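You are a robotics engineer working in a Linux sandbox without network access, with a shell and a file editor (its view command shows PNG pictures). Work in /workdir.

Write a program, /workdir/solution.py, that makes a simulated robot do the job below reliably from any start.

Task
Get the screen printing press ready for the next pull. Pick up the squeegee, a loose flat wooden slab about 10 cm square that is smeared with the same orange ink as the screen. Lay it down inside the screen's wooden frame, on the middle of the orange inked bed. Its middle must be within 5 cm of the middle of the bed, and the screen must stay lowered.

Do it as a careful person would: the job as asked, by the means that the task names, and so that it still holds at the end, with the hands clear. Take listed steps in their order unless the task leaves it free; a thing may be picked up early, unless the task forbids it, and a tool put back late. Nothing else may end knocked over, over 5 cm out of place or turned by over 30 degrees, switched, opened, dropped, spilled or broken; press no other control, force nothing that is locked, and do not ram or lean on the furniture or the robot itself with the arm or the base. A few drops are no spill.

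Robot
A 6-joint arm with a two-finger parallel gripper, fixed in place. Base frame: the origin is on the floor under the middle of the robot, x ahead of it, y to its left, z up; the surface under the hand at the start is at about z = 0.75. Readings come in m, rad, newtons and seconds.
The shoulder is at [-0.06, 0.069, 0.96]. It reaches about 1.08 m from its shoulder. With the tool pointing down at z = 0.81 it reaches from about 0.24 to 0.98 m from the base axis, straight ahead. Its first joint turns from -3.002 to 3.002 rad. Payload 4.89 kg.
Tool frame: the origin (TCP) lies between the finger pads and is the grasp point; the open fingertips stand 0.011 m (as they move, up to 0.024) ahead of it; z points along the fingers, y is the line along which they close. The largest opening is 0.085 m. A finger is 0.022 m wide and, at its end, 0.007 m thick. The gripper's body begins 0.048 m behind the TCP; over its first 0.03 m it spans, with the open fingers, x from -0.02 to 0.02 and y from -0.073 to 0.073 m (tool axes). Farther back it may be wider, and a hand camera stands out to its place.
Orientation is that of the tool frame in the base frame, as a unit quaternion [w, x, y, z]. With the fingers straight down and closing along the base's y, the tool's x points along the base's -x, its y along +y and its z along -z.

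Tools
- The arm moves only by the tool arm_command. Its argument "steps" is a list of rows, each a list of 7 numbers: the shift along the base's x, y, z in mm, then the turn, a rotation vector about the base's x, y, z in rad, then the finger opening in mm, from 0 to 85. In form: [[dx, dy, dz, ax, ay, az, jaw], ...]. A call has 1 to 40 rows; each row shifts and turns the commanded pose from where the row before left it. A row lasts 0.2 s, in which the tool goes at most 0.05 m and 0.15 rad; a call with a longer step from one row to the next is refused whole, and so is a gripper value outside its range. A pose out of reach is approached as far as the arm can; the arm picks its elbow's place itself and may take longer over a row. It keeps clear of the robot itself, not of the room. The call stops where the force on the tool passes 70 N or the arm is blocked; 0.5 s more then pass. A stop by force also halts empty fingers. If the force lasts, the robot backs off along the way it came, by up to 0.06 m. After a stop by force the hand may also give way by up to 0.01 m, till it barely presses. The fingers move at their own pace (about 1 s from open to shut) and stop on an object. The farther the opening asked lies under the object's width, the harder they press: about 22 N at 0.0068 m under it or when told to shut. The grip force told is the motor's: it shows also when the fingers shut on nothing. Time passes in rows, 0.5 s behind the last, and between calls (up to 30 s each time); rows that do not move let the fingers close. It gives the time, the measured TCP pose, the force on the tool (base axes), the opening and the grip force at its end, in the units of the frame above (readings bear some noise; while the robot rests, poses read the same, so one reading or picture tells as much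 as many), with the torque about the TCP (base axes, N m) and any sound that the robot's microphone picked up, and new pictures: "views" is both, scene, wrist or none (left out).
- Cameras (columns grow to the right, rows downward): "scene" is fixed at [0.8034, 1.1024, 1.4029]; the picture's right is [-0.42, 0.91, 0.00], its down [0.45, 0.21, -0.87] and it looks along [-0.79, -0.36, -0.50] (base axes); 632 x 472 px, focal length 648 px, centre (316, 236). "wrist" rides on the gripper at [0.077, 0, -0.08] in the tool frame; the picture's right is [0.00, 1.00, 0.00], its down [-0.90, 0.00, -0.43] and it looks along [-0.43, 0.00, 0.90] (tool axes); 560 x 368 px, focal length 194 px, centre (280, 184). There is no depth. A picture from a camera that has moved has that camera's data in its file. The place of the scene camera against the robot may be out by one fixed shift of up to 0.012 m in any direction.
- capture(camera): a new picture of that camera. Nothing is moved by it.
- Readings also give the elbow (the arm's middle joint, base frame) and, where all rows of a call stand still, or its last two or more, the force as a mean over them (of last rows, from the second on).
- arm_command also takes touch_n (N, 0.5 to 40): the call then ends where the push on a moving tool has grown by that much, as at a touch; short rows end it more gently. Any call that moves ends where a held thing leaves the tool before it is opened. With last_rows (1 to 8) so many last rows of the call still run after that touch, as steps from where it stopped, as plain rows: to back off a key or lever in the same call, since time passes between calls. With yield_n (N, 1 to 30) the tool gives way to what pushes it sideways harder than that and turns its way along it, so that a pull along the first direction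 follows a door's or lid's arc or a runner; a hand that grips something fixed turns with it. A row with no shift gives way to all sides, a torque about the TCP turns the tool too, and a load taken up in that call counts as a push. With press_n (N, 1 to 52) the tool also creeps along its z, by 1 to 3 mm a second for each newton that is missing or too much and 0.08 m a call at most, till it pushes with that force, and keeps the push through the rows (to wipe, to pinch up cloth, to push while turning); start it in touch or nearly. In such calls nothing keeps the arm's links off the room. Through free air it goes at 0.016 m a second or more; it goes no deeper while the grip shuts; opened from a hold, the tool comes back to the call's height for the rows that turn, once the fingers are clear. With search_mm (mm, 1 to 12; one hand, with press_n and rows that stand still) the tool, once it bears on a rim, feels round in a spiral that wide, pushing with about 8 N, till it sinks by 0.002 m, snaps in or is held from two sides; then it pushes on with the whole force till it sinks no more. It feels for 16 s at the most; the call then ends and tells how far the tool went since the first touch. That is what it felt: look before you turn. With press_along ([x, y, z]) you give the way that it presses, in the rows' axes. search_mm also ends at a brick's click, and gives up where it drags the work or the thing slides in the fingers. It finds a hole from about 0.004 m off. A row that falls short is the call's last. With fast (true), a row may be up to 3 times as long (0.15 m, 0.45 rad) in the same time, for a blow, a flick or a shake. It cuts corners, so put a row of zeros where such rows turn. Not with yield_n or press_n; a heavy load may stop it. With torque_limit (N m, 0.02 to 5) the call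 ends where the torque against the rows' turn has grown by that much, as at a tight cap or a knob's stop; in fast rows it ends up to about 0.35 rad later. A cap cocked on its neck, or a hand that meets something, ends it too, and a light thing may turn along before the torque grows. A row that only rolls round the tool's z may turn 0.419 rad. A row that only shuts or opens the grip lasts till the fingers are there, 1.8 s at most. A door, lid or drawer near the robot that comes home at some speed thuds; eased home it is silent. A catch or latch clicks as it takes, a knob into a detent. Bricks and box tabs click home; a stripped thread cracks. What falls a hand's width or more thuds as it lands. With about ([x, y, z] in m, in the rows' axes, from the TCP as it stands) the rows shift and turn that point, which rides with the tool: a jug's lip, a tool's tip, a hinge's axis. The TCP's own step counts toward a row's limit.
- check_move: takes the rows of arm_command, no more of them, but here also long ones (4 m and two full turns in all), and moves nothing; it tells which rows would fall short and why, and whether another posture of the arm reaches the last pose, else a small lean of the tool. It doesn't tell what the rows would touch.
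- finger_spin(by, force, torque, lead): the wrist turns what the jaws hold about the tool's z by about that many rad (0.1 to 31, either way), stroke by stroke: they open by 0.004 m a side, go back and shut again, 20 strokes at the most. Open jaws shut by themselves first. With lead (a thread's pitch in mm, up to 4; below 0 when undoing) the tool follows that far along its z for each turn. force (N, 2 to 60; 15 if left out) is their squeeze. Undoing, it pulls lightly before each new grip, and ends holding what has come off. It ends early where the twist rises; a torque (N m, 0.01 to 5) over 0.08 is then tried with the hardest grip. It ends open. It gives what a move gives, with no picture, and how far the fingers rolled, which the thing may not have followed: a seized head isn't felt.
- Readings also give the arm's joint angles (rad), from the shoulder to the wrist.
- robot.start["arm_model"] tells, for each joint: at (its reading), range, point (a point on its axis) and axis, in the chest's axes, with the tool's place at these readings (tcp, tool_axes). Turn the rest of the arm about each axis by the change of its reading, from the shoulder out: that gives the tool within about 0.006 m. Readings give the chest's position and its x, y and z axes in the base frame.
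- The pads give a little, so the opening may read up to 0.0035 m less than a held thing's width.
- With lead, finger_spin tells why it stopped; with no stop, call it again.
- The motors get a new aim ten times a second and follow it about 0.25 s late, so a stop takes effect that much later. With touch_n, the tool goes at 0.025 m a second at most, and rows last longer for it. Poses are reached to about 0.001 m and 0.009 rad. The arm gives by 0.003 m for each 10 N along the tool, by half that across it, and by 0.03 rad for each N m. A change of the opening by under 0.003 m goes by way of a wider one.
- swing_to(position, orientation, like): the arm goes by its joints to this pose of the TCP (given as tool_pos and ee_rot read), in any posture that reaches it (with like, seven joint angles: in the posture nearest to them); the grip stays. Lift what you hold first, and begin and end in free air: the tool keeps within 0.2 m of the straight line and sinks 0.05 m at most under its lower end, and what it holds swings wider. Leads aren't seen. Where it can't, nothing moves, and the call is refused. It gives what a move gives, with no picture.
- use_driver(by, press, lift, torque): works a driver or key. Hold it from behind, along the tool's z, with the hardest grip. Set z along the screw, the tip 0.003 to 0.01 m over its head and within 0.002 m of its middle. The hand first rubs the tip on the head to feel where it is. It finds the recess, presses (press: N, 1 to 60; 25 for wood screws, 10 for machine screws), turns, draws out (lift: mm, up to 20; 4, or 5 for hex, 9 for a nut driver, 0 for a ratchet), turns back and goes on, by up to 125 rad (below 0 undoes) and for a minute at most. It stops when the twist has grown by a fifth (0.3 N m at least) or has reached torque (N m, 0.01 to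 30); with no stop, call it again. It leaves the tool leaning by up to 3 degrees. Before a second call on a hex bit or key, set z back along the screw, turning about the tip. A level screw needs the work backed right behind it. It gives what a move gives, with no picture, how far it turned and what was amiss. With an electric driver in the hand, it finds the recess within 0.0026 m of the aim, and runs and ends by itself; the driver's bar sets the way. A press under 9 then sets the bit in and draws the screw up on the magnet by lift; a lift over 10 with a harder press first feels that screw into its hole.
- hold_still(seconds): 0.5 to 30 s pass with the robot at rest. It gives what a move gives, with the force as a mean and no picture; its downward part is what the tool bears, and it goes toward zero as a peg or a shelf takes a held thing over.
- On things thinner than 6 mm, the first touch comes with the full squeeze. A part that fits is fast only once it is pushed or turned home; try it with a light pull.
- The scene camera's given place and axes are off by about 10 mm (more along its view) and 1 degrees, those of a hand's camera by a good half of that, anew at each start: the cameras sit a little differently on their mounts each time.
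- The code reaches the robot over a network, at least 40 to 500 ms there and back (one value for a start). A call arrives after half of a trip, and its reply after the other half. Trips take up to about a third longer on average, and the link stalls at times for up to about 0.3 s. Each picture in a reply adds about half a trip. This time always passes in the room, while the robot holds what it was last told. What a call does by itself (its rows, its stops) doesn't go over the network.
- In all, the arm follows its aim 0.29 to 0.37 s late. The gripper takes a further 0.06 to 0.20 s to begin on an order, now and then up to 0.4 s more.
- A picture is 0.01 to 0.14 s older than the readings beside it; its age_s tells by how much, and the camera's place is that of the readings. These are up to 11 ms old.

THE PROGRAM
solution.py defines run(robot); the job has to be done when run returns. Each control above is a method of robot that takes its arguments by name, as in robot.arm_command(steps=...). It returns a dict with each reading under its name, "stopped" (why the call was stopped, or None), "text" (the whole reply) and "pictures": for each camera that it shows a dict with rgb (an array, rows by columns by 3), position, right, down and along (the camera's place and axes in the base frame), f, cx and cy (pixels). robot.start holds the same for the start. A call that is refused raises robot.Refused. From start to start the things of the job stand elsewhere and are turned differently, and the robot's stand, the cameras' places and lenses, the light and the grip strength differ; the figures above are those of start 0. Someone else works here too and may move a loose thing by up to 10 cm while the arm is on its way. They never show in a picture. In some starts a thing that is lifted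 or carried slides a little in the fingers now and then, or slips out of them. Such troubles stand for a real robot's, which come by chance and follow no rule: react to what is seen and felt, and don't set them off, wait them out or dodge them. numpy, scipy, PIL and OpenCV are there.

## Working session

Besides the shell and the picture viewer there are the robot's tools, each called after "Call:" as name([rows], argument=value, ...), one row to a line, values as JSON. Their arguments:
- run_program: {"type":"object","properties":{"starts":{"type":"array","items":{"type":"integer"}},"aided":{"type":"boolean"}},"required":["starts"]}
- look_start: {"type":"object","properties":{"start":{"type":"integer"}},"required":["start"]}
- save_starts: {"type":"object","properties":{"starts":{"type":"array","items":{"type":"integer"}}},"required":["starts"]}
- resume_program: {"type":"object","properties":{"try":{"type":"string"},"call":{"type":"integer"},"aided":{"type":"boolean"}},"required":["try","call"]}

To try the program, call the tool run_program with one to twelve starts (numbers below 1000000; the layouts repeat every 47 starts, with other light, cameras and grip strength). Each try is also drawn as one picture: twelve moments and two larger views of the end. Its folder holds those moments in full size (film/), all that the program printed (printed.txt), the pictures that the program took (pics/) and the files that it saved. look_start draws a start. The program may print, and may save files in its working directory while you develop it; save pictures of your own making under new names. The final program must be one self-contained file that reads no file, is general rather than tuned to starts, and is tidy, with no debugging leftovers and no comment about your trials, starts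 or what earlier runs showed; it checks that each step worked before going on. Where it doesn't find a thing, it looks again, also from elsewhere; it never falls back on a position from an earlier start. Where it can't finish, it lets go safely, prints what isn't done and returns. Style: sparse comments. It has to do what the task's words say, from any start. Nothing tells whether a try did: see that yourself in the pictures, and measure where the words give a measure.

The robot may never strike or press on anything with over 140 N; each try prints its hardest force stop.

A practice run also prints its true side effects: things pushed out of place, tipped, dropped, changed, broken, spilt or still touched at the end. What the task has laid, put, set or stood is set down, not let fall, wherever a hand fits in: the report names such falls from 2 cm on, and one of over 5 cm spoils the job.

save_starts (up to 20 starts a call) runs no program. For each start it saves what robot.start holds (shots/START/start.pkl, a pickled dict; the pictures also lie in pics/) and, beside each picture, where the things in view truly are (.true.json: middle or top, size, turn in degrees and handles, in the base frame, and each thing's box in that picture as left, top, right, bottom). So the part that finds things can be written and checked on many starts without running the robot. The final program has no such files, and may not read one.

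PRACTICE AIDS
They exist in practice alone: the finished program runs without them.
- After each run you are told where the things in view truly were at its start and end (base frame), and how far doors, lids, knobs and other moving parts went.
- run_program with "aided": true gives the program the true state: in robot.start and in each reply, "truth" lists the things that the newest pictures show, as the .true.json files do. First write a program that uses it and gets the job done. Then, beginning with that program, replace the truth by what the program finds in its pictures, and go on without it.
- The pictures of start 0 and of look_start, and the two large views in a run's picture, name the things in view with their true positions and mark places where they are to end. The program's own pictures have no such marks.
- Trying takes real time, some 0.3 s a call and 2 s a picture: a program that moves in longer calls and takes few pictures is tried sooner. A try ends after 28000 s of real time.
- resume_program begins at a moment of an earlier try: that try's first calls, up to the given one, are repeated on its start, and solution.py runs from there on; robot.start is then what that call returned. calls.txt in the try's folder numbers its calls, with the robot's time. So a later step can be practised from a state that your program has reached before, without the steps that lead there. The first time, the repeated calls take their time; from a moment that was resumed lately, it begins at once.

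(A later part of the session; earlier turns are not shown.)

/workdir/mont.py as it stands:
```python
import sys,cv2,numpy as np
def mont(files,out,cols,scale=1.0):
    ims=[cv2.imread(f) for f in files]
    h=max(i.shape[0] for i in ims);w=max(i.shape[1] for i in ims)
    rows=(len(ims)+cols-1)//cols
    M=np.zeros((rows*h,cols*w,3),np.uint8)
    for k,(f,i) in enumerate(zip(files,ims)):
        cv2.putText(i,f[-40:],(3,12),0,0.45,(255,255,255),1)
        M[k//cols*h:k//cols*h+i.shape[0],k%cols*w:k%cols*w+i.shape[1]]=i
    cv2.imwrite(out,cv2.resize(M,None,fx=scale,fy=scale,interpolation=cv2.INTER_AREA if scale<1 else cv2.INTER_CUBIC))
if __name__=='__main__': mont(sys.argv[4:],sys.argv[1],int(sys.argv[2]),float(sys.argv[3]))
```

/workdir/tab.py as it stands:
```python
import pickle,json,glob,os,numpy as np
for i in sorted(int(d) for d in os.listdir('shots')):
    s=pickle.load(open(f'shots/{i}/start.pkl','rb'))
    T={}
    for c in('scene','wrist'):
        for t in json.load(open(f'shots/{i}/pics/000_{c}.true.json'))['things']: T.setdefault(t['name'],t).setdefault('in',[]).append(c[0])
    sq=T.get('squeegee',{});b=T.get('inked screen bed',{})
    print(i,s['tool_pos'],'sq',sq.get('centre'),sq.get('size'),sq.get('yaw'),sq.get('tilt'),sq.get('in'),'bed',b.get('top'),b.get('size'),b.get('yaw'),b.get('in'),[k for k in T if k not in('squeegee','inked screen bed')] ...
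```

Call:
run_program(starts=[7], aided=true)

```text
start 7: the program ran to its end; ended at 19 s after 10 calls; force stops 0; side effects: none; picture: runs/004_start7/film.png
truly, at the start (base frame, m): squeegee middle [0.256, 0.846, 0.877], turned 31.0 degrees; inked screen bed top [0.143, 1.006, 0.834], turned 0.0 degrees; plastic sleeve middle [0.124, 0.748, 0.84]; plastic sleeve middle [0.124, 0.749, 0.84]; sleeve block middle [0.125, 0.75, 0.837], turned 2.0 degrees; sleeve block middle [0.124, 0.749, 0.832], turned 2.0 degrees
truly, at the end (base frame, m): squeegee middle [0.255, 0.846, 0.877], turned 31.0 degrees; inked screen bed top [0.143, 1.006, 0.834], turned 0.0 degrees; plastic sleeve middle [0.124, 0.749, 0.84]; plastic sleeve middle [0.124, 0.748, 0.84]; sleeve block middle [0.125, 0.75, 0.837], turned 2.0 degrees; sleeve block middle [0.124, 0.749, 0.832], turned 2.0 degrees; plastic sleeve middle [0.097, 0.803, 0.83]; plastic sleeve middle [0.363, 0.838, 0.759]; sleeve block middle [0.168, 0.818, 0.753], turned 90.0 degrees; plastic sleeve middle [0.369, 0.845, 0.759]; sleeve block middle [0.375, 0.847, 0.757], turned -97.0 degrees; sleeve block middle [0.363, 0.82, 0.751], turned -95.0 degrees; sleeve block middle [0.37, 0.856, 0.754], turned -96.0 degrees; printing screen middle [0.145, 1.01, 0.85], turned to -0.0 degrees (shut 0.0, open 68.0); sleeve block middle [0.122, 0.817, 0.753], turned 91.0 degrees; sleeve block middle [0.076, 0.818, 0.753], turned 88.0 degrees
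truly, parts that move: printing screen turns from 0 (shut) to 68 (open) degrees: -0 at the start, -0 to -0 on the way, -0 at the end
 0.8391 0.917 ] -> [0.2614 0.8392 0.9185] F [0.0, -0.2, -0.5] T [-0.02, 0.02, -0.01] gap 0.0852 0.1 stop None
move [0.2601 0.8391 0.877 ] -> [0.2603 0.84   0.8909] F [0.0, 0.1, 0.7] T [-0.01, 0.04, 0.0] gap 0.0852 0.3 stop stopped in row 11: the force on the tool changed by as much as was asked; the commanded pose now lies on the row's line, as far along as the tool got
time: 8.5
tool_pos: [0.2603, 0.84, 0.8909]
ee_rot: [0.0, -0.267, 0.964, 0.001]
force: [0.0, 0.1, 0.7]
ft_torque: [-0.01, 0.04, 0.0]
finger_gap: 0.0852
grasp_force: 0.3
joint angles: [1.18, 1.026, 0.0, 0.663, 1.691, 1.571, 0.642]
elbow: [0.1929, 0.34, 1.1796]
joints allow a turn about the tool's z of: [2.269, -3.665]
chest position: [0.0, 0.0001, 0.9599]
chest axes: [[1.0, 0.0, 0.0], [0.0, 1.0, 0.0], [0.0, 0.0, 1.0]]
stopped in row 11: the force on the tool changed by as much as was asked; the commanded pose now lies on the row's line, as far along as the tool got {'name': 'squeegee', 'centre': [0.256, 0.847, 0.877], 'size': [0.094, 0.091, 0.018], 'yaw': 31.0, 'tilt': 0, 'foot_top_z': [0.868, 0.886]}
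move [0.2603 0.84   0.8939] -> [0.2595 0.8396 0.8934] F [-0.1, 0.5, 0.2] T [0.02, -0.01, -0.01] gap 0.0852 0.0 stop None
{'name': 'squeegee', 'centre': [0.256, 0.847, 0.877], 'size': [0.094, 0.091, 0.018], 'yaw': 31.0, 'tilt': 0, 'foot_top_z': [0.868, 0.886]}
move [0.2603 0.84   0.8939] -> [0.2593 0.8395 0.8947] F [0.5, 0.3, 2.6] T [0.03, 0.0, 0.01] gap 0.0759 19.6 stop None
{'name': 'squeegee', 'centre': [0.256, 0.846, 0.877], 'size': [0.094, 0.091, 0.018], 'yaw': 31.0, 'tilt': 0, 'foot_top_z': [0.868, 0.886]}
move [0.2603 0.84   0.9239] -> [0.2595 0.84   0.9233] F [-0.6, 0.0, -0.1] T [-0.01, 0.0, 0.0] gap 0.0759 19.9 stop None
{'name': 'squeegee', 'centre': [0.256, 0.846, 0.906], 'size': [0.094, 0.091, 0.018], 'yaw': 31.0, 'tilt': 0, 'foot_top_z': [0.897, 0.915]}
move [0.2603 0.84   0.8939] -> [0.259  0.8394 0.8949] F [1.2, 0.0, 1.4] T [-0.01, -0.04, -0.02] gap 0.0759 19.5 stop None
{'name': 'squeegee', 'centre': [0.255, 0.846, 0.877], 'size': [0.094, 0.091, 0.018], 'yaw': 31.0, 'tilt': 0, 'foot_top_z': [0.868, 0.886]}
move [0.2603 0.84   0.8939] -> [0.2592 0.8395 0.8937] F [-0.3, 0.5, 0.7] T [0.03, -0.03, -0.01] gap 0.0851 0.1 stop None
{'name': 'squeegee', 'centre': [0.255, 0.846, 0.877], 'size': [0.094, 0.091, 0.018], 'yaw': 31.0, 'tilt': 0, 'foot_top_z': [0.868, 0.886]}
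move [0.2601 0.8391 0.947 ] -> [0.2601 0.8387 0.9478] F [0.0, -0.3, 0.3] T [0.02, -0.01, -0.02] gap 0.0851 0.1 stop None
```

```bash
cd /workdir; ls runs/004_start7 runs/004_start7/pics; head -30 runs/004_start7/printed.txt; python3 mont.py tmp/a.png 3 1.15 $(ls runs/004_start7/pics/*wrist.png | head -9)
```

```text
runs/004_start7:
calls.txt
film
film.png
log.pkl
pics
printed.txt
solution.py

runs/004_start7/pics:
000_scene.json
000_scene.png
000_wrist.json
000_wrist.png
001_wrist.json
001_wrist.png
002_wrist.json
002_wrist.png
003_scene.json
003_scene.png
003_wrist.json
003_wrist.png
004_scene.json
004_scene.png
004_wrist.json
004_wrist.png
005_scene.json
005_scene.png
005_wrist.json
005_wrist.png
006_scene.json
006_scene.png
006_wrist.json
006_wrist.png
007_scene.json
007_scene.png
007_wrist.json
007_wrist.png
008_scene.json
008_scene.png
008_wrist.json
008_wrist.png
009_scene.json
009_scene.png
009_wrist.json
009_wrist.png
010_wrist.json
010_wrist.png
move [0.2601 0.8391 1.027 ] -> [0.2607 0.84   1.0273] F [-0.2, 0.2, -0.5] T [0.0, 0.01, -0.02] gap 0.0852 0.1 stop None
time: 3.1
tool_pos: [0.2607, 0.84, 1.0273]
ee_rot: [0.0, -0.266, 0.964, -0.001]
force: [-0.2, 0.2, -0.5]
ft_torque: [0.0, 0.01, -0.02]
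finger_gap: 0.0852
grasp_force: 0.1
joint angles: [1.182, 1.103, 0.0, 0.162, 1.265, 1.573, 0.641]
elbow: [0.1958, 0.3546, 1.1497]
joints allow a turn about the tool's z of: [2.269, -3.665]
chest position: [0.0, 0.0001, 0.9599]
chest axes: [[1.0, 0.0, 0.0], [0.0, 1.0, 0.0], [0.0, 0.0, 1.0]]
dict_keys(['stopped', 'text', 'time', 'tool_pos', 'ee_rot', 'force', 'ft_torque', 'finger_gap', 'grasp_force', 'joint angles', 'elbow', "joints allow a turn about the tool's z of", 'chest position', 'chest axes', 'truth', 'pictures'])
move [0.2601 0.8391 0.947 ] -> [0.2604 0.8383 0.9476] F [0.2, -0.1, 0.5] T [0.03, 0.02, 0.02] gap 0.0852 0.1 stop None
move [0.2601 0.8391 0.917 ] -> [0.2614 0.8392 0.9185] F [0.0, -0.2, -0.5] T [-0.02, 0.02, -0.01] gap 0.0852 0.1 stop None
move [0.2601 0.8391 0.877 ] -> [0.2603 0.84   0.8909] F [0.0, 0.1, 0.7] T [-0.01, 0.04, 0.0] gap 0.0852 0.3 stop stopped in row 11: the force on the tool changed by as much as was asked; the commanded pose now lies on the row's line, as far along as the tool got
time: 8.5
tool_pos: [0.2603, 0.84, 0.8909]
ee_rot: [0.0, -0.267, 0.964, 0.001]
force: [0.0, 0.1, 0.7]
ft_torque: [-0.01, 0.04, 0.0]
finger_gap: 0.0852
grasp_force: 0.3
joint angles: [1.18, 1.026, 0.0, 0.663, 1.691, 1.571, 0.642]
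elbow: [0.1929, 0.34, 1.1796]
joints allow a turn about the tool's z of: [2.269, -3.665]
chest position: [0.0, 0.0001, 0.9599]
chest axes: [[1.0, 0.0, 0.0], [0.0, 1.0, 0.0], [0.0, 0.0, 1.0]]
stopped in row 11: the force on the tool changed by as much as was asked; the commanded pose now lies on the row's line, as far along as the tool got {'name': 'squeegee', 'centre': [0.256, 0.847, 0.877], 'size': [0.094, 0.091, 0.018], 'yaw': 31.0, 'tilt': 0, 'foot_top_z': [0.868, 0.886]}
```

View /workdir/tmp/a.png

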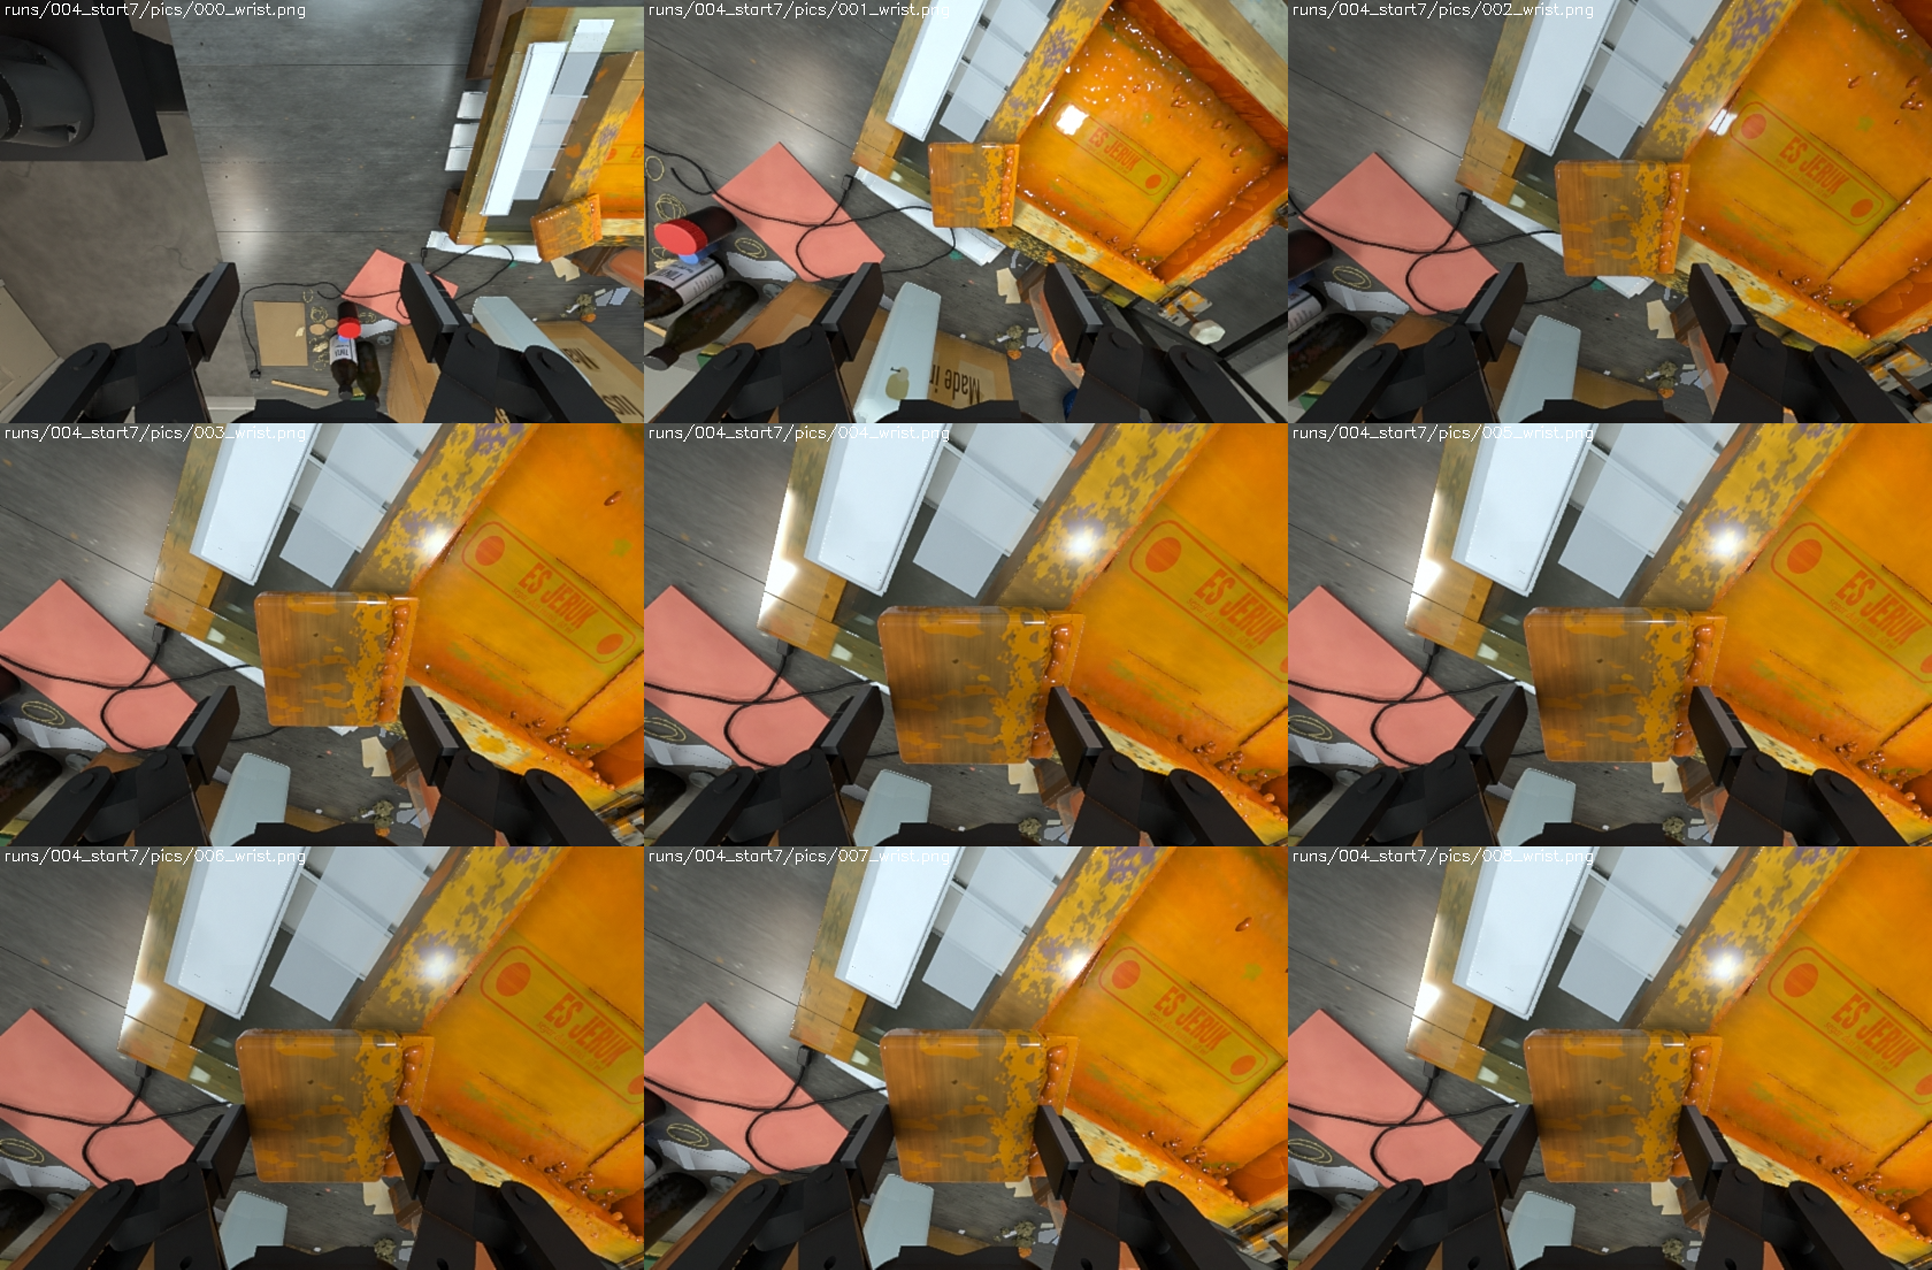

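```bash
cd /workdir
cat > dev/kin.py <<'E'
class Arm:
    """Closed-form kinematics of the six joints (elbow up, wrist unflipped)."""

    def __init__(self, start):
        model = start["arm_model"]
        chest = np.array(start["chest position"])
        used = [0, 1, 3, 4, 5, 6]
        pts = np.array(model["point"])[used] + chest
        axes = np.array(model["axis"])[used]
        self.limits = np.array(model["range"])[used]
        self.base = np.array([*pts[0][:2], pts[1][2]])
        n, tcp = axes[1], np.array(model["tcp"]) + chest
        self.upper = np.linalg.norm(np.cross(pts[2] - pts[1], n))
        self.fore = np.linalg.norm(np.cross(pts[3] - pts[2], n))
        self.side = (pts[4] - self.base) @ n
        self.wrist = abs((pts[5] - pts[4]) @ axes[4])
        self.hand = (tcp - pts[4]) @ axes[5]

    def pose(self, q):
        u, n = heading(q[0]), heading(q[0] + np.pi / 2)
        link = lambda pitch: np.sin(pitch) * u + np.cos(pitch) * UP
        a = link(q[1] + q[2] - q[3] + np.pi / 2)
        z = turn(-a * (q[4] - np.pi / 2)) @ np.cross(n, a)
        x = turn(z * q[5]) @ -a
        p = (self.base + self.upper * link(q[1]) + self.fore * link(q[1] + q[2])
             + self.side * n + self.wrist * a + self.hand * z)
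        return p, np.column_stack([x, np.cross(z, x), z])

    def joints(self, p, R, bend=0.25):
        """Joint angles for a tool pose, or None if it needs a straighter elbow or passes a limit."""
        x, z = R[:, 0], R[:, 2]
        w = p - self.hand * z - self.base
        radius = np.hypot(w[0], w[1])
        if radius < 2 * self.side:
            return None
        q0 = np.arctan2(w[1], w[0]) - np.arcsin(self.side / radius)
        u, n = heading(q0), heading(q0 + np.pi / 2)
        a = unit(np.cross(z, n))
        r, h = (w - self.wrist * a) @ u, (w - self.wrist * a)[2]
        c = (r * r + h * h - self.upper ** 2 - self.fore ** 2) / (2 * self.upper * self.fore)
        if abs(c) > np.cos(bend):
            return None
        q2 = np.arccos(c)
        q1 = np.arctan2(r, h) - np.arctan2(self.fore * np.sin(q2), self.upper + self.fore * c)
        q3 = q1 + q2 + np.pi / 2 - np.arctan2(a @ u, a[2])
        q4 = np.arccos(np.clip(z @ n, -1, 1))
        q5 = np.arctan2(np.cross(-a, x) @ z, -a @ x)
        q = np.array([q0, q1, q2, q3, q4, q5])
        return q if np.all((q > self.limits[:, 0] + 0.03) & (q < self.limits[:, 1] - 0.03)) else None
E
cat > dev/head.py <<'E'
import cv2
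import numpy as np
from scipy.optimize import least_squares
from scipy.spatial.transform import Rotation

UP = np.array([0.0, 0.0, 1.0])


def unit(v):
    return v / np.linalg.norm(v)


def heading(angle):
    return np.array([np.cos(angle), np.sin(angle), 0.0])


def turn(rotvec):
    return cv2.Rodrigues(np.asarray(rotvec, float))[0]


def rotvec(R):
    return Rotation.from_matrix(R).as_rotvec()


def tool_pose(reply):
    w, x, y, z = reply["ee_rot"]
    return np.array(reply["tool_pos"], float), Rotation.from_quat([x, y, z, w]).as_matrix()


E
cat > tmp/t1.py <<'E'
exec(open('dev/head.py').read());exec(open('dev/kin.py').read())
import pickle,json
np.set_printoptions(precision=4,suppress=True,linewidth=200)
L=pickle.load(open('runs/004_start7/log.pkl','rb'));A=Arm(L[0]);print(vars(A))
for o in L[:4]:
    q=np.array(o['joint angles'])[[0,1,3,4,5,6]];p,R=tool_pose(o);p2,R2=A.pose(q)
    print(p-p2,rotvec(R@R2.T),A.joints(p,R,0.03)-q)
    pc=o['pictures']['wrist'];print('  cam in tool',R.T@(pc['position']-p),R.T@pc['along'],R.T@pc['right'])
for k in range(200):
    q=np.random.uniform([-2,-.3,.3,.8,.6,-3],[2,1.2,1.5,2.8,2.5,3]);qq=A.joints(*A.pose(q))
    if qq is None or abs(qq-q).max()>1e-6: print('bad',q,qq)
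for i in range(30):
    s=pickle.load(open(f'shots/{i}/start.pkl','rb'));T={t['name']:t for t in json.load(open(f'shots/{i}/pics/000_scene.true.json'))['things']}
    pc=s['pictures']['scene'];hsv=cv2.cvtColor(pc['rgb'],cv2.COLOR_RGB2HSV)
    m=cv2.inRange(hsv,(7,200,110),(23,255,255));m=cv2.morphologyEx(m,cv2.MORPH_OPEN,np.ones((3,3)));m=cv2.morphologyEx(m,cv2.MORPH_CLOSE,np.ones((9,9)))
    n,lab,st,_=cv2.connectedComponentsWithStats(m);k=1+st[1:,4].argmax();v,u=np.nonzero(lab==k)
    d=pc['along']+np.outer((u-pc['cx'])/pc['f'],pc['right'])+np.outer((v-pc['cy'])/pc['f'],pc['down'])
    P=pc['position']+d*((0.84-pc['position'][2])/d[:,2])[:,None]
    # grasp feasibility
    t=T['squeegee'];c=np.array(t['centre']);ex=heading(np.radians(t['yaw']));ey=np.cross(UP,ex);ok=[]
    for sg in(1,-1):
        l=[]
        for th in range(-20,65,5):
            a=np.radians(th);z=-UP*np.cos(a)+sg*ex*np.sin(a);x=sg*ex*np.cos(a)+UP*np.sin(a);R=np.column_stack([x,np.cross(z,x),z])
            g=c-0.0075*ey+0.003*UP-0.013*z+0.011*np.sign(th)*x
            if A.joints(g,R) is not None and A.joints(g-0.03*z+0.01*UP,R) is not None:l.append(th)
        ok.append((l[0],l[-1],len(l)) if l else None)
    print(i,(np.median(P,0)-T['inked screen bed']['top'])[:2],st[k,4],'r',round(np.hypot(c[0]-.06,c[1]),3),t['yaw'],t['tilt'],ok)
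E
python3 tmp/t1.py
```

```text
{'limits': array([[-2.9671,  2.9671],
       [-1.6581,  1.9548],
       [ 0.0349,  2.8623],
       [-1.1519,  4.7648],
       [-2.9671,  2.9671],
       [-3.0543,  3.0543]]), 'base': array([0.06  , 0.0001, 0.9599]), 'upper': np.float64(0.42501353333621517), 'fore': np.float64(0.39198757686252145), 'side': np.float64(0.13401597), 'wrist': np.float64(0.09996572999999999), 'hand': np.float64(0.242)}
[-0.0004  0.0002 -0.    ] [ 0.0001  0.0002 -0.    ] [ 0.0008  0.0001 -0.      0.0001 -0.0002  0.0008]
  cam in tool [ 0.0771  0.0002 -0.0797] [-0.4298  0.0011  0.9029] [ 0.      1.     -0.0013]
[ 0.0008 -0.0001 -0.0003] [-0.0011  0.0015 -0.0025] [-0.0012  0.0052 -0.0102 -0.0066 -0.001   0.0013]
  cam in tool [ 0.077  -0.0002 -0.0797] [-0.4315  0.0029  0.9021] [ 0.0013  1.     -0.0026]
[-0.      0.      0.0013] [ 0.0009 -0.0015 -0.0005] [ 0.0003 -0.0014 -0.0002 -0.0002  0.001   0.0009]
  cam in tool [ 0.077   0.0003 -0.0799] [-0.4307  0.0023  0.9025] [ 0.0009  1.     -0.0021]
[ 0.0005 -0.0002 -0.0001] [-0.0019 -0.0003 -0.0005] [-0.0004  0.0015 -0.003  -0.0031  0.001   0.0002]
  cam in tool [ 0.0773 -0.     -0.0799] [-0.431   0.0027  0.9023] [ 0.0009  1.     -0.0026]
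bad [-1.3377 -0.1002  0.3202  1.3317  0.742   1.8197] None
bad [-1.9578 -0.1827  0.4515  1.0518  0.9757 -0.0205] None
bad [ 1.6661 -0.2935  0.42    1.5529  0.854  -1.3197] None
bad [-1.3775 -0.2918  0.7877  2.0016  0.957   2.5642] None
bad [ 1.5314 -0.0128  0.5072  1.9353  1.6325  2.9372] None
bad [-0.0095 -0.0727  0.7652  2.24    1.901   2.6962] None
bad [-1.0561 -0.1905  0.6606  2.7033  2.2113 -1.5643] None
bad [ 1.1576  0.0482  0.333   1.5923  2.4751 -1.1037] None
bad [-0.7385 -0.1267  0.4054  1.6359  1.1934  0.5187] None
bad [-0.94   -0.2521  0.9396  2.0949  1.4392 -2.6158] None
bad [ 0.5415 -0.2309  0.6542  2.1867  1.0121  2.537 ] None
bad [ 0.5119 -0.2309  1.0039  2.6819  1.7746 -0.9915] None
bad [-1.438  -0.1768  0.5064  2.5988  1.4848 -1.9573] None
bad [ 1.7429 -0.1762  0.5124  1.2923  2.363   2.8766] None
bad [ 0.0059 -0.2528  0.524   1.2244  0.7669  2.3855] None
bad [-0.5644 -0.2481  0.9095  1.7522  2.0737 -0.5316] None
bad [ 0.0741 -0.2735  1.3261  2.7679  2.1656  0.1367] None
bad [ 0.0712 -0.1812  0.5351  1.8792  2.4989  0.1108] None
bad [-1.167  -0.2394  0.6176  1.7934  1.5746 -1.9956] None
bad [ 1.3723 -0.1971  0.4101  1.5084  0.9612 -1.0101] None
bad [ 0.1798 -0.1153  0.7011  1.9898  0.7789  1.2351] None
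bad [-0.5941 -0.1451  0.6912  2.1497  2.1581  2.0196] None
bad [ 0.558  -0.237   0.3971  2.777   0.8921 -1.1175] None
bad [-1.4523  0.0377  0.3026  2.215   0.6883 -1.2921] None
bad [ 1.2945 -0.1223  0.4194  1.5369  0.8836  1.0249] None
0 [-0.0207 -0.001 ] 27045 r 0.901 124.0 0 [(10, 60, 11), (-20, -10, 3)]
1 [0.0372 0.0544] 13992 r 0.876 -171.0 0 [(-20, 5, 6), (-5, 60, 14)]
2 [-0.0157 -0.0372] 20524 r 0.93 -135.0 0 [(-20, -15, 2), (15, 60, 10)]
3 [-0.0157  0.0246] 20260 r 0.787 146.0 8 [(-20, 60, 17), (-20, 55, 16)]
4 [-0.0183  0.0222] 20682 r 0.994 -21.0 0 [None, None]
5 [0.0217 0.0164] 35389 r 0.879 -13.0 0 [(-20, 60, 17), (-20, 45, 14)]
6 [-0.0368 -0.0014] 21723 r 0.805 161.0 21 [(-20, 60, 17), (-20, 60, 17)]
7 [0.0083 0.0532] 28704 r 0.868 31.0 0 [(-5, 60, 14), (-20, 5, 6)]
8 [0.03   0.0149] 28145 r 0.978 -65.0 0 [(-20, -20, 1), (20, 60, 9)]
9 [0.0391 0.0309] 17695 r 0.908 -159.0 0 [(-20, -15, 2), (15, 60, 10)]
10 [-0.0064  0.0291] 17606 r 0.851 43.0 0 [(-10, 60, 15), (-20, 10, 7)]
11 [-0.0204  0.0241] 25184 r 0.865 164.0 11 [(-20, 45, 14), (-20, 60, 17)]
12 [0.017  0.0488] 18673 r 0.918 120.0 21 [(10, 60, 11), (-20, -10, 3)]
13 [ 0.0103 -0.0533] 23829 r 0.873 84.0 0 [(-5, 60, 14), (-20, 5, 6)]
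14 [ 0.028  -0.0094] 20181 r 0.881 174.0 1 [(-20, 15, 8), (-15, 60, 16)]
15 [ 0.0176 -0.0322] 17659 r 0.936 23.0 0 [(15, 60, 10), (-20, -15, 2)]
16 [0.0532 0.039 ] 13852 r 0.974 -22.0 21 [None, None]
17 [-0.0279 -0.0551] 21532 r 0.788 170.0 8 [(-20, 60, 17), (-20, 60, 17)]
18 [-0.0035 -0.0223] 16206 r 0.964 -176.0 0 [None, None]
19 [ 0.0071 -0.0321] 23639 r 0.981 -67.0 0 [None, (25, 60, 8)]
20 [0.0358 0.0081] 29171 r 0.917 -179.0 0 [None, None]
21 [ 0.0131 -0.0185] 33101 r 0.797 25.0 0 [(-20, 60, 17), (-20, 20, 9)]
22 [-0.0214  0.0754] 17348 r 0.9 -77.0 0 [(-20, -5, 4), (5, 60, 12)]
23 [0.0108 0.0173] 14665 r 0.967 38.0 18 [(25, 60, 8), None]
24 [0.0116 0.0635] 23126 r 0.788 -170.0 8 [(-20, 45, 14), (-20, 60, 17)]
25 [-0.01    0.0217] 23638 r 0.947 -39.0 0 [(-20, -20, 1), (20, 60, 9)]
26 [ 0.0173 -0.0496] 25986 r 0.925 -32.0 0 [(-20, -20, 1), (20, 60, 9)]
27 [0.0016 0.0384] 25504 r 0.821 52.0 23 [(-15, 60, 16), (-20, 15, 8)]
28 [ 0.0131 -0.0125] 15286 r 0.988 56.0 0 [(25, 60, 8), None]
29 [0.0202 0.021 ] 12489 r 0.792 -136.0 8 [(-20, 20, 9), (-20, 60, 17)]
```

```bash
cd /workdir; cat > dev/hand.py <<'E'


def leaning(azimuth, lean):
    """Tool axes with the fingers leaning toward an azimuth, closing level, the camera on the upper side."""
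    out = heading(azimuth)
    z = np.sin(lean) * out - np.cos(lean) * UP
    x = np.cos(lean) * out + np.sin(lean) * UP
    return np.column_stack([x, np.cross(z, x), z])


class Hand:
    """Keeps the commanded pose and turns paths into rows."""

    def __init__(self, robot):
        self.robot, self.arm = robot, Arm(robot.start)
        self.reply = robot.start
        self.p, self.R = tool_pose(self.reply)
        self.jaw = 85.0

    def follow(self, poses, rest=1, views="none", **options):
        rows, p, R = [], self.p, self.R
        for p1, R1 in poses:
            rows.append([*map(float, (p1 - p) * 1000), *map(float, rotvec(R1 @ R.T)), self.jaw])
            p, R = p1, R1
        rows += [[0.0] * 6 + [self.jaw]] * rest
        while rows:
            part, rows = rows[:40], rows[40:]
            shown = {} if rows or views == "none" else {"views": views}
            self.reply = self.robot.arm_command(steps=part, **shown, **options)
            LOG.append(self.reply)
            if self.reply["stopped"]:
                break
        at, axes = tool_pose(self.reply)
        arrived = (not self.reply["stopped"] and np.linalg.norm(at - p) < 0.006
                   and np.linalg.norm(rotvec(axes @ R.T)) < 0.04)
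        self.p, self.R = (p, R) if arrived else (at, axes)
        return arrived

    def line(self, p, R=None, step=0.03, **options):
        R = self.R if R is None else R
        w = rotvec(R @ self.R.T)
        n = max(1, int(np.ceil(max(np.linalg.norm(p - self.p) / step, np.linalg.norm(w) / 0.1))))
        return self.follow([(self.p + (p - self.p) * k / n, turn(w * k / n) @ self.R)
                            for k in range(1, n + 1)], **options)

    def angles(self):
        q = self.arm.joints(self.p, self.R, bend=0.0)
        return np.array(self.reply["joint angles"])[[0, 1, 3, 4, 5, 6]] if q is None else q

    def sweep(self, q0, q1, step=0.035):
        """Tool poses along the straight way in joint space."""
        fine = [self.arm.pose(q0 + (q1 - q0) * t) for t in np.linspace(0, 1, 13)]
        size = max(max(np.linalg.norm(b[0] - a[0]) / step, np.linalg.norm(rotvec(b[1] @ a[1].T)) / 0.13)
                   for a, b in zip(fine, fine[1:]))
        n = max(1, int(np.ceil(12 * size)))
        return [self.arm.pose(q0 + (q1 - q0) * k / n) for k in range(1, n + 1)]

    def travel(self, p, R, **options):
        q = self.arm.joints(p, R, bend=0.0)
        return q is not None and self.follow(self.sweep(self.angles(), q), **options)

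    def grip(self, jaw, **options):
        self.jaw = float(jaw)
        self.follow([], rest=2, **options)
        return self.reply["finger_gap"]
E
cat > dev/dbg.py <<'E'
import pickle
LOG=[]
np.set_printoptions(precision=4,suppress=True,linewidth=200)
def savelog(robot): pickle.dump([robot.start]+LOG,open('log.pkl','wb'))
def truth(robot,name='squeegee'):
    for o in ([robot.start]+LOG)[::-1]:
        for t in o.get('truth') or []:
            if t['name']==name: return t
E
cat > dev/e2.py <<'E'
def ray_hits(pc,u,v,z):
    d=pc['along']+np.outer((u-pc['cx'])/pc['f'],pc['right'])+np.outer((v-pc['cy'])/pc['f'],pc['down'])
    return pc['position']+d*((z-pc['position'][2])/d[:,2])[:,None]
def rough(pc):
    hsv=cv2.cvtColor(pc['rgb'],cv2.COLOR_RGB2HSV)
    m=cv2.inRange(hsv,(7,200,110),(23,255,255));m=cv2.morphologyEx(m,cv2.MORPH_OPEN,np.ones((3,3)));m=cv2.morphologyEx(m,cv2.MORPH_CLOSE,np.ones((9,9)))
    n,lab,st,_=cv2.connectedComponentsWithStats(m);k=1+st[1:,4].argmax();v,u=np.nonzero(lab==k)
    return np.median(ray_hits(pc,u,v,0.84),0)
CAM=np.array([0.077,0,-0.08])
def view_pose(arm,target,az,lean,height):
    R=leaning(az,lean)
    aim=R@unit(np.array([-0.17,0,1.]))
    for h in np.arange(height,0.12,-0.01):
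      for back in np.arange(0,0.12,0.01):
        c=target+aim*h/aim[2]-back*unit((target-arm.base)*[1,1,0]);p=c-R@CAM
        if arm.joints(p,R,0.3) is not None: return p,R
def run(robot):
    h=Hand(robot);A=h.arm
    b=rough(robot.start['pictures']['scene']);rad=np.arctan2(b[1]-A.base[1],b[0]-A.base[0]);u=heading(rad)
    t=b-0.13*u
    first=True
    for az,lean,ht in [(-100,8,0.30),(-65,30,0.28),(-25,32,0.28),(-25,15,0.26),(15,32,0.28),(60,30,0.28),(100,8,0.30)]:
        p,R=view_pose(A,t,rad+np.radians(az),np.radians(lean),ht)
        if first:
            q=h.angles();q1=q.copy();q1[0]=A.joints(p,R)[0];h.follow(h.sweep(q,q1),rest=0);first=False
        ok=h.travel(p,R,views='both' if az==-100 else 'wrist',rest=2)
        print(az,lean,ok,p,tool_pose(h.reply)[0]-p,h.reply['joint angles'],h.reply['time'],h.reply['stopped'],truth(robot)['centre'])
    savelog(robot)
E
cat dev/head.py dev/dbg.py dev/kin.py dev/hand.py dev/e2.py > solution.py
```

```text
(no output)
```

Call:
run_program(starts=[4,11], aided=true)

```text
start 4: the program ran to its end; ended at 30 s after 9 calls; force stops 0; side effects: none; picture: runs/005_start4/film.png
truly, at the start (base frame, m): squeegee middle [0.232, 0.979, 0.843], turned -21.0 degrees; inked screen bed top [0.193, 1.056, 0.834], turned 0.0 degrees; rubber band middle [0.581, 0.459, 0.751], turned 0.0 degrees; jar lid middle [0.626, 0.564, 0.813], turned 0.0 degrees; cord offcut middle [0.582, 0.511, 0.752]; rubber band middle [0.65, 0.489, 0.755], turned 0.0 degrees; rubber band middle [0.655, 0.48, 0.754], turned 0.0 degrees; pigment jar middle [0.626, 0.564, 0.784], turned 0.0 degrees; bottle cap middle [0.753, 0.554, 0.89], turned -72.0 degrees; masking tape wad middle [0.715, 0.432, 0.758], turned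 -25.0 degrees; power lead middle [0.58, 0.619, 0.755]; cardboard disc middle [0.685, 0.522, 0.751], turned 0.0 degrees; cardboard disc middle [0.71, 0.483, 0.751], turned 0.0 degrees; cardboard sheet middle [0.74, 0.375, 0.752], turned 0.0 degrees
truly, at the end (base frame, m): squeegee middle [0.232, 0.979, 0.843], turned -21.0 degrees; inked screen bed top [0.193, 1.056, 0.834], turned 0.0 degrees; plastic sleeve middle [0.174, 0.799, 0.84]; plastic sleeve middle [0.174, 0.798, 0.84]; sleeve block middle [0.175, 0.8, 0.837], turned 2.0 degrees; sleeve block middle [0.174, 0.799, 0.832], turned 2.0 degrees; plastic sleeve middle [0.147, 0.853, 0.83]; sleeve block middle [0.218, 0.868, 0.753], turned 90.0 degrees; sleeve block middle [0.172, 0.867, 0.753], turned 91.0 degrees; sleeve block middle [0.126, 0.868, 0.753], turned 88.0 degrees; printing screen middle [0.195, 1.06, 0.85], turned to -0.0 degrees (shut 0.0, open 68.0); plastic sleeve middle [0.413, 0.888, 0.759]; sleeve block middle [0.413, 0.87, 0.751], turned -95.0 degrees; plastic sleeve middle [0.419, 0.895, 0.759]; sleeve block middle [0.425, 0.897, 0.757], turned -97.0 degrees; sleeve block middle [0.42, 0.906, 0.754], turned -96.0 degrees
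truly, parts that move: printing screen turns from 0 (shut) to 68 (open) degrees: -0 at the start, -0 to -0 on the way, -0 at the end
-100 8 True [0.0937 0.8556 1.0001] [-0.0003 -0.0001 -0.0008] [1.414, 1.047, 0.0, 0.347, 1.379, 1.707, -1.45] 7.8 None [0.232, 0.979, 0.843]
-65 30 True [0.0375 0.9066 1.0122] [0.0007 0.0012 0.0002] [1.574, 1.129, 0.0, 0.281, 1.59, 2.065, -1.941] 10.2 None [0.232, 0.979, 0.843]
-25 32 True [0.0897 0.8307 1.0114] [-0.0005 -0.0006  0.    ] [1.435, 0.639, 0.0, 1.281, 2.442, 1.782, -2.791] 12.6 None [0.232, 0.979, 0.843]
-25 15 True [0.1207 0.8821 1.0028] [ 0.0001 -0.001   0.0005] [1.374, 0.883, 0.0, 0.733, 1.864, 1.66, -2.805] 14.4 None [0.232, 0.979, 0.843]
15 32 True [0.1824 0.8126 1.0114] [0.0006 0.0005 0.0003] [1.173, 0.586, 0.0, 1.361, 2.436, 1.29, 2.656] 25.0 None [0.232, 0.979, 0.843]
60 30 True [0.2665 0.8721 1.0122] [-0.0001  0.      0.0002] [1.051, 0.986, 0.0, 0.532, 1.585, 1.052, 1.703] 27.6 None [0.232, 0.979, 0.843]
100 8 True [0.2071 0.8435 1.0001] [-0.0002 -0.0002 -0.0005] [1.204, 1.058, 0.0, 0.316, 1.314, 1.443, 1.133] 30.1 None [0.232, 0.979, 0.843]

start 11: the program ran to its end; ended at 31 s after 9 calls; force stops 0; side effects: none; picture: runs/005_start11/film.png
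truly, at the start (base frame, m): squeegee middle [0.343, 0.817, 0.771], turned 164.0 degrees; inked screen bed top [0.093, 1.006, 0.834], turned 0.0 degrees; rubber band middle [0.481, 0.409, 0.751], turned 0.0 degrees; jar lid middle [0.526, 0.514, 0.813], turned 0.0 degrees; cord offcut middle [0.482, 0.461, 0.752]; pigment jar middle [0.526, 0.514, 0.784], turned 0.0 degrees; rubber band middle [0.55, 0.439, 0.755], turned 0.0 degrees; rubber band middle [0.551, 0.432, 0.752], turned 0.0 degrees; rubber band middle [0.555, 0.43, 0.754], turned 0.0 degrees; power lead middle [0.482, 0.57, 0.755]; bottle cap middle [0.653, 0.504, 0.89], turned -72.0 degrees; bottle cap middle [0.591, 0.506, 0.785], turned 0.0 degrees; cardboard disc middle [0.585, 0.472, 0.751], turned 0.0 degrees; small bottle middle [0.591, 0.506, 0.77], turned 0.0 degrees; masking tape wad middle [0.615, 0.382, 0.758], turned -25.0 degrees; cardboard disc middle [0.61, 0.433, 0.751], turned 0.0 degrees
truly, at the end (base frame, m): squeegee middle [0.343, 0.817, 0.771], turned 164.0 degrees; inked screen bed top [0.093, 1.006, 0.834], turned 0.0 degrees; plastic sleeve middle [0.074, 0.749, 0.84]; plastic sleeve middle [0.074, 0.748, 0.84]; sleeve block middle [0.075, 0.75, 0.837], turned 2.0 degrees; plastic sleeve middle [0.047, 0.803, 0.83]; sleeve block middle [0.074, 0.749, 0.832], turned 2.0 degrees; printing screen middle [0.095, 1.01, 0.85], turned to -0.0 degrees (shut 0.0, open 68.0); sleeve block middle [0.118, 0.818, 0.753], turned 90.0 degrees; sleeve block middle [0.072, 0.817, 0.753], turned 91.0 degrees; sleeve block middle [0.026, 0.818, 0.753], turned 88.0 degrees; sleeve block middle [0.313, 0.82, 0.751], turned -95.0 degrees; sleeve block middle [0.32, 0.856, 0.754], turned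 -96.0 degrees; sleeve block middle [0.328, 0.847, 0.757], turned -97.0 degrees; plastic sleeve middle [0.334, 0.841, 0.759]; plastic sleeve middle [0.339, 0.849, 0.758]
truly, parts that move: printing screen turns from 0 (shut) to 68 (open) degrees: -0 at the start, -0 to -0 on the way, -0 at the end
-100 8 True [0.0145 0.8306 1.0501] [-0.0004 -0.0008 -0.0008] [1.504, 0.948, 0.0, 0.414, 1.347, 1.709, -1.45] 7.7 None [0.343, 0.817, 0.771]
-65 30 True [-0.048   0.8464  1.0122] [ 0.001  -0.0001 -0.0006] [1.674, 0.874, 0.0, 0.77, 1.82, 2.065, -1.936] 10.3 None [0.343, 0.817, 0.771]
-25 32 True [0.0111 0.7757 1.0114] [ 0.0002  0.0001 -0.0001] [1.525, 0.52, 0.0, 1.477, 2.517, 1.78, -2.793] 12.8 None [0.343, 0.817, 0.771]
-25 15 True [0.0371 0.8298 1.0028] [-0.0003 -0.001   0.0004] [1.463, 0.717, 0.0, 1.026, 1.991, 1.66, -2.81] 14.7 None [0.343, 0.817, 0.771]
15 32 True [0.1051 0.7664 1.0114] [ 0.0003 -0.0003  0.0005] [1.243, 0.464, 0.0, 1.552, 2.496, 1.276, 2.635] 25.6 None [0.343, 0.817, 0.771]
60 30 True [0.1832 0.8335 1.0122] [0.0008 0.     0.0002] [1.117, 0.794, 0.0, 0.88, 1.723, 1.049, 1.667] 28.4 None [0.343, 0.817, 0.771]
100 8 True [0.1257 0.8293 1.0501] [0.0004 0.0005 0.0002] [1.292, 0.963, 0.0, 0.367, 1.272, 1.443, 1.131] 31.1 None [0.343, 0.817, 0.771]
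```

```bash
cd /workdir; python3 mont.py tmp/a.png 3 1.15 $(ls runs/005_start4/pics/*wrist.png | tail -n +2) runs/005_start11/pics/00[36]_wrist.png
```

```text
(no output)
```

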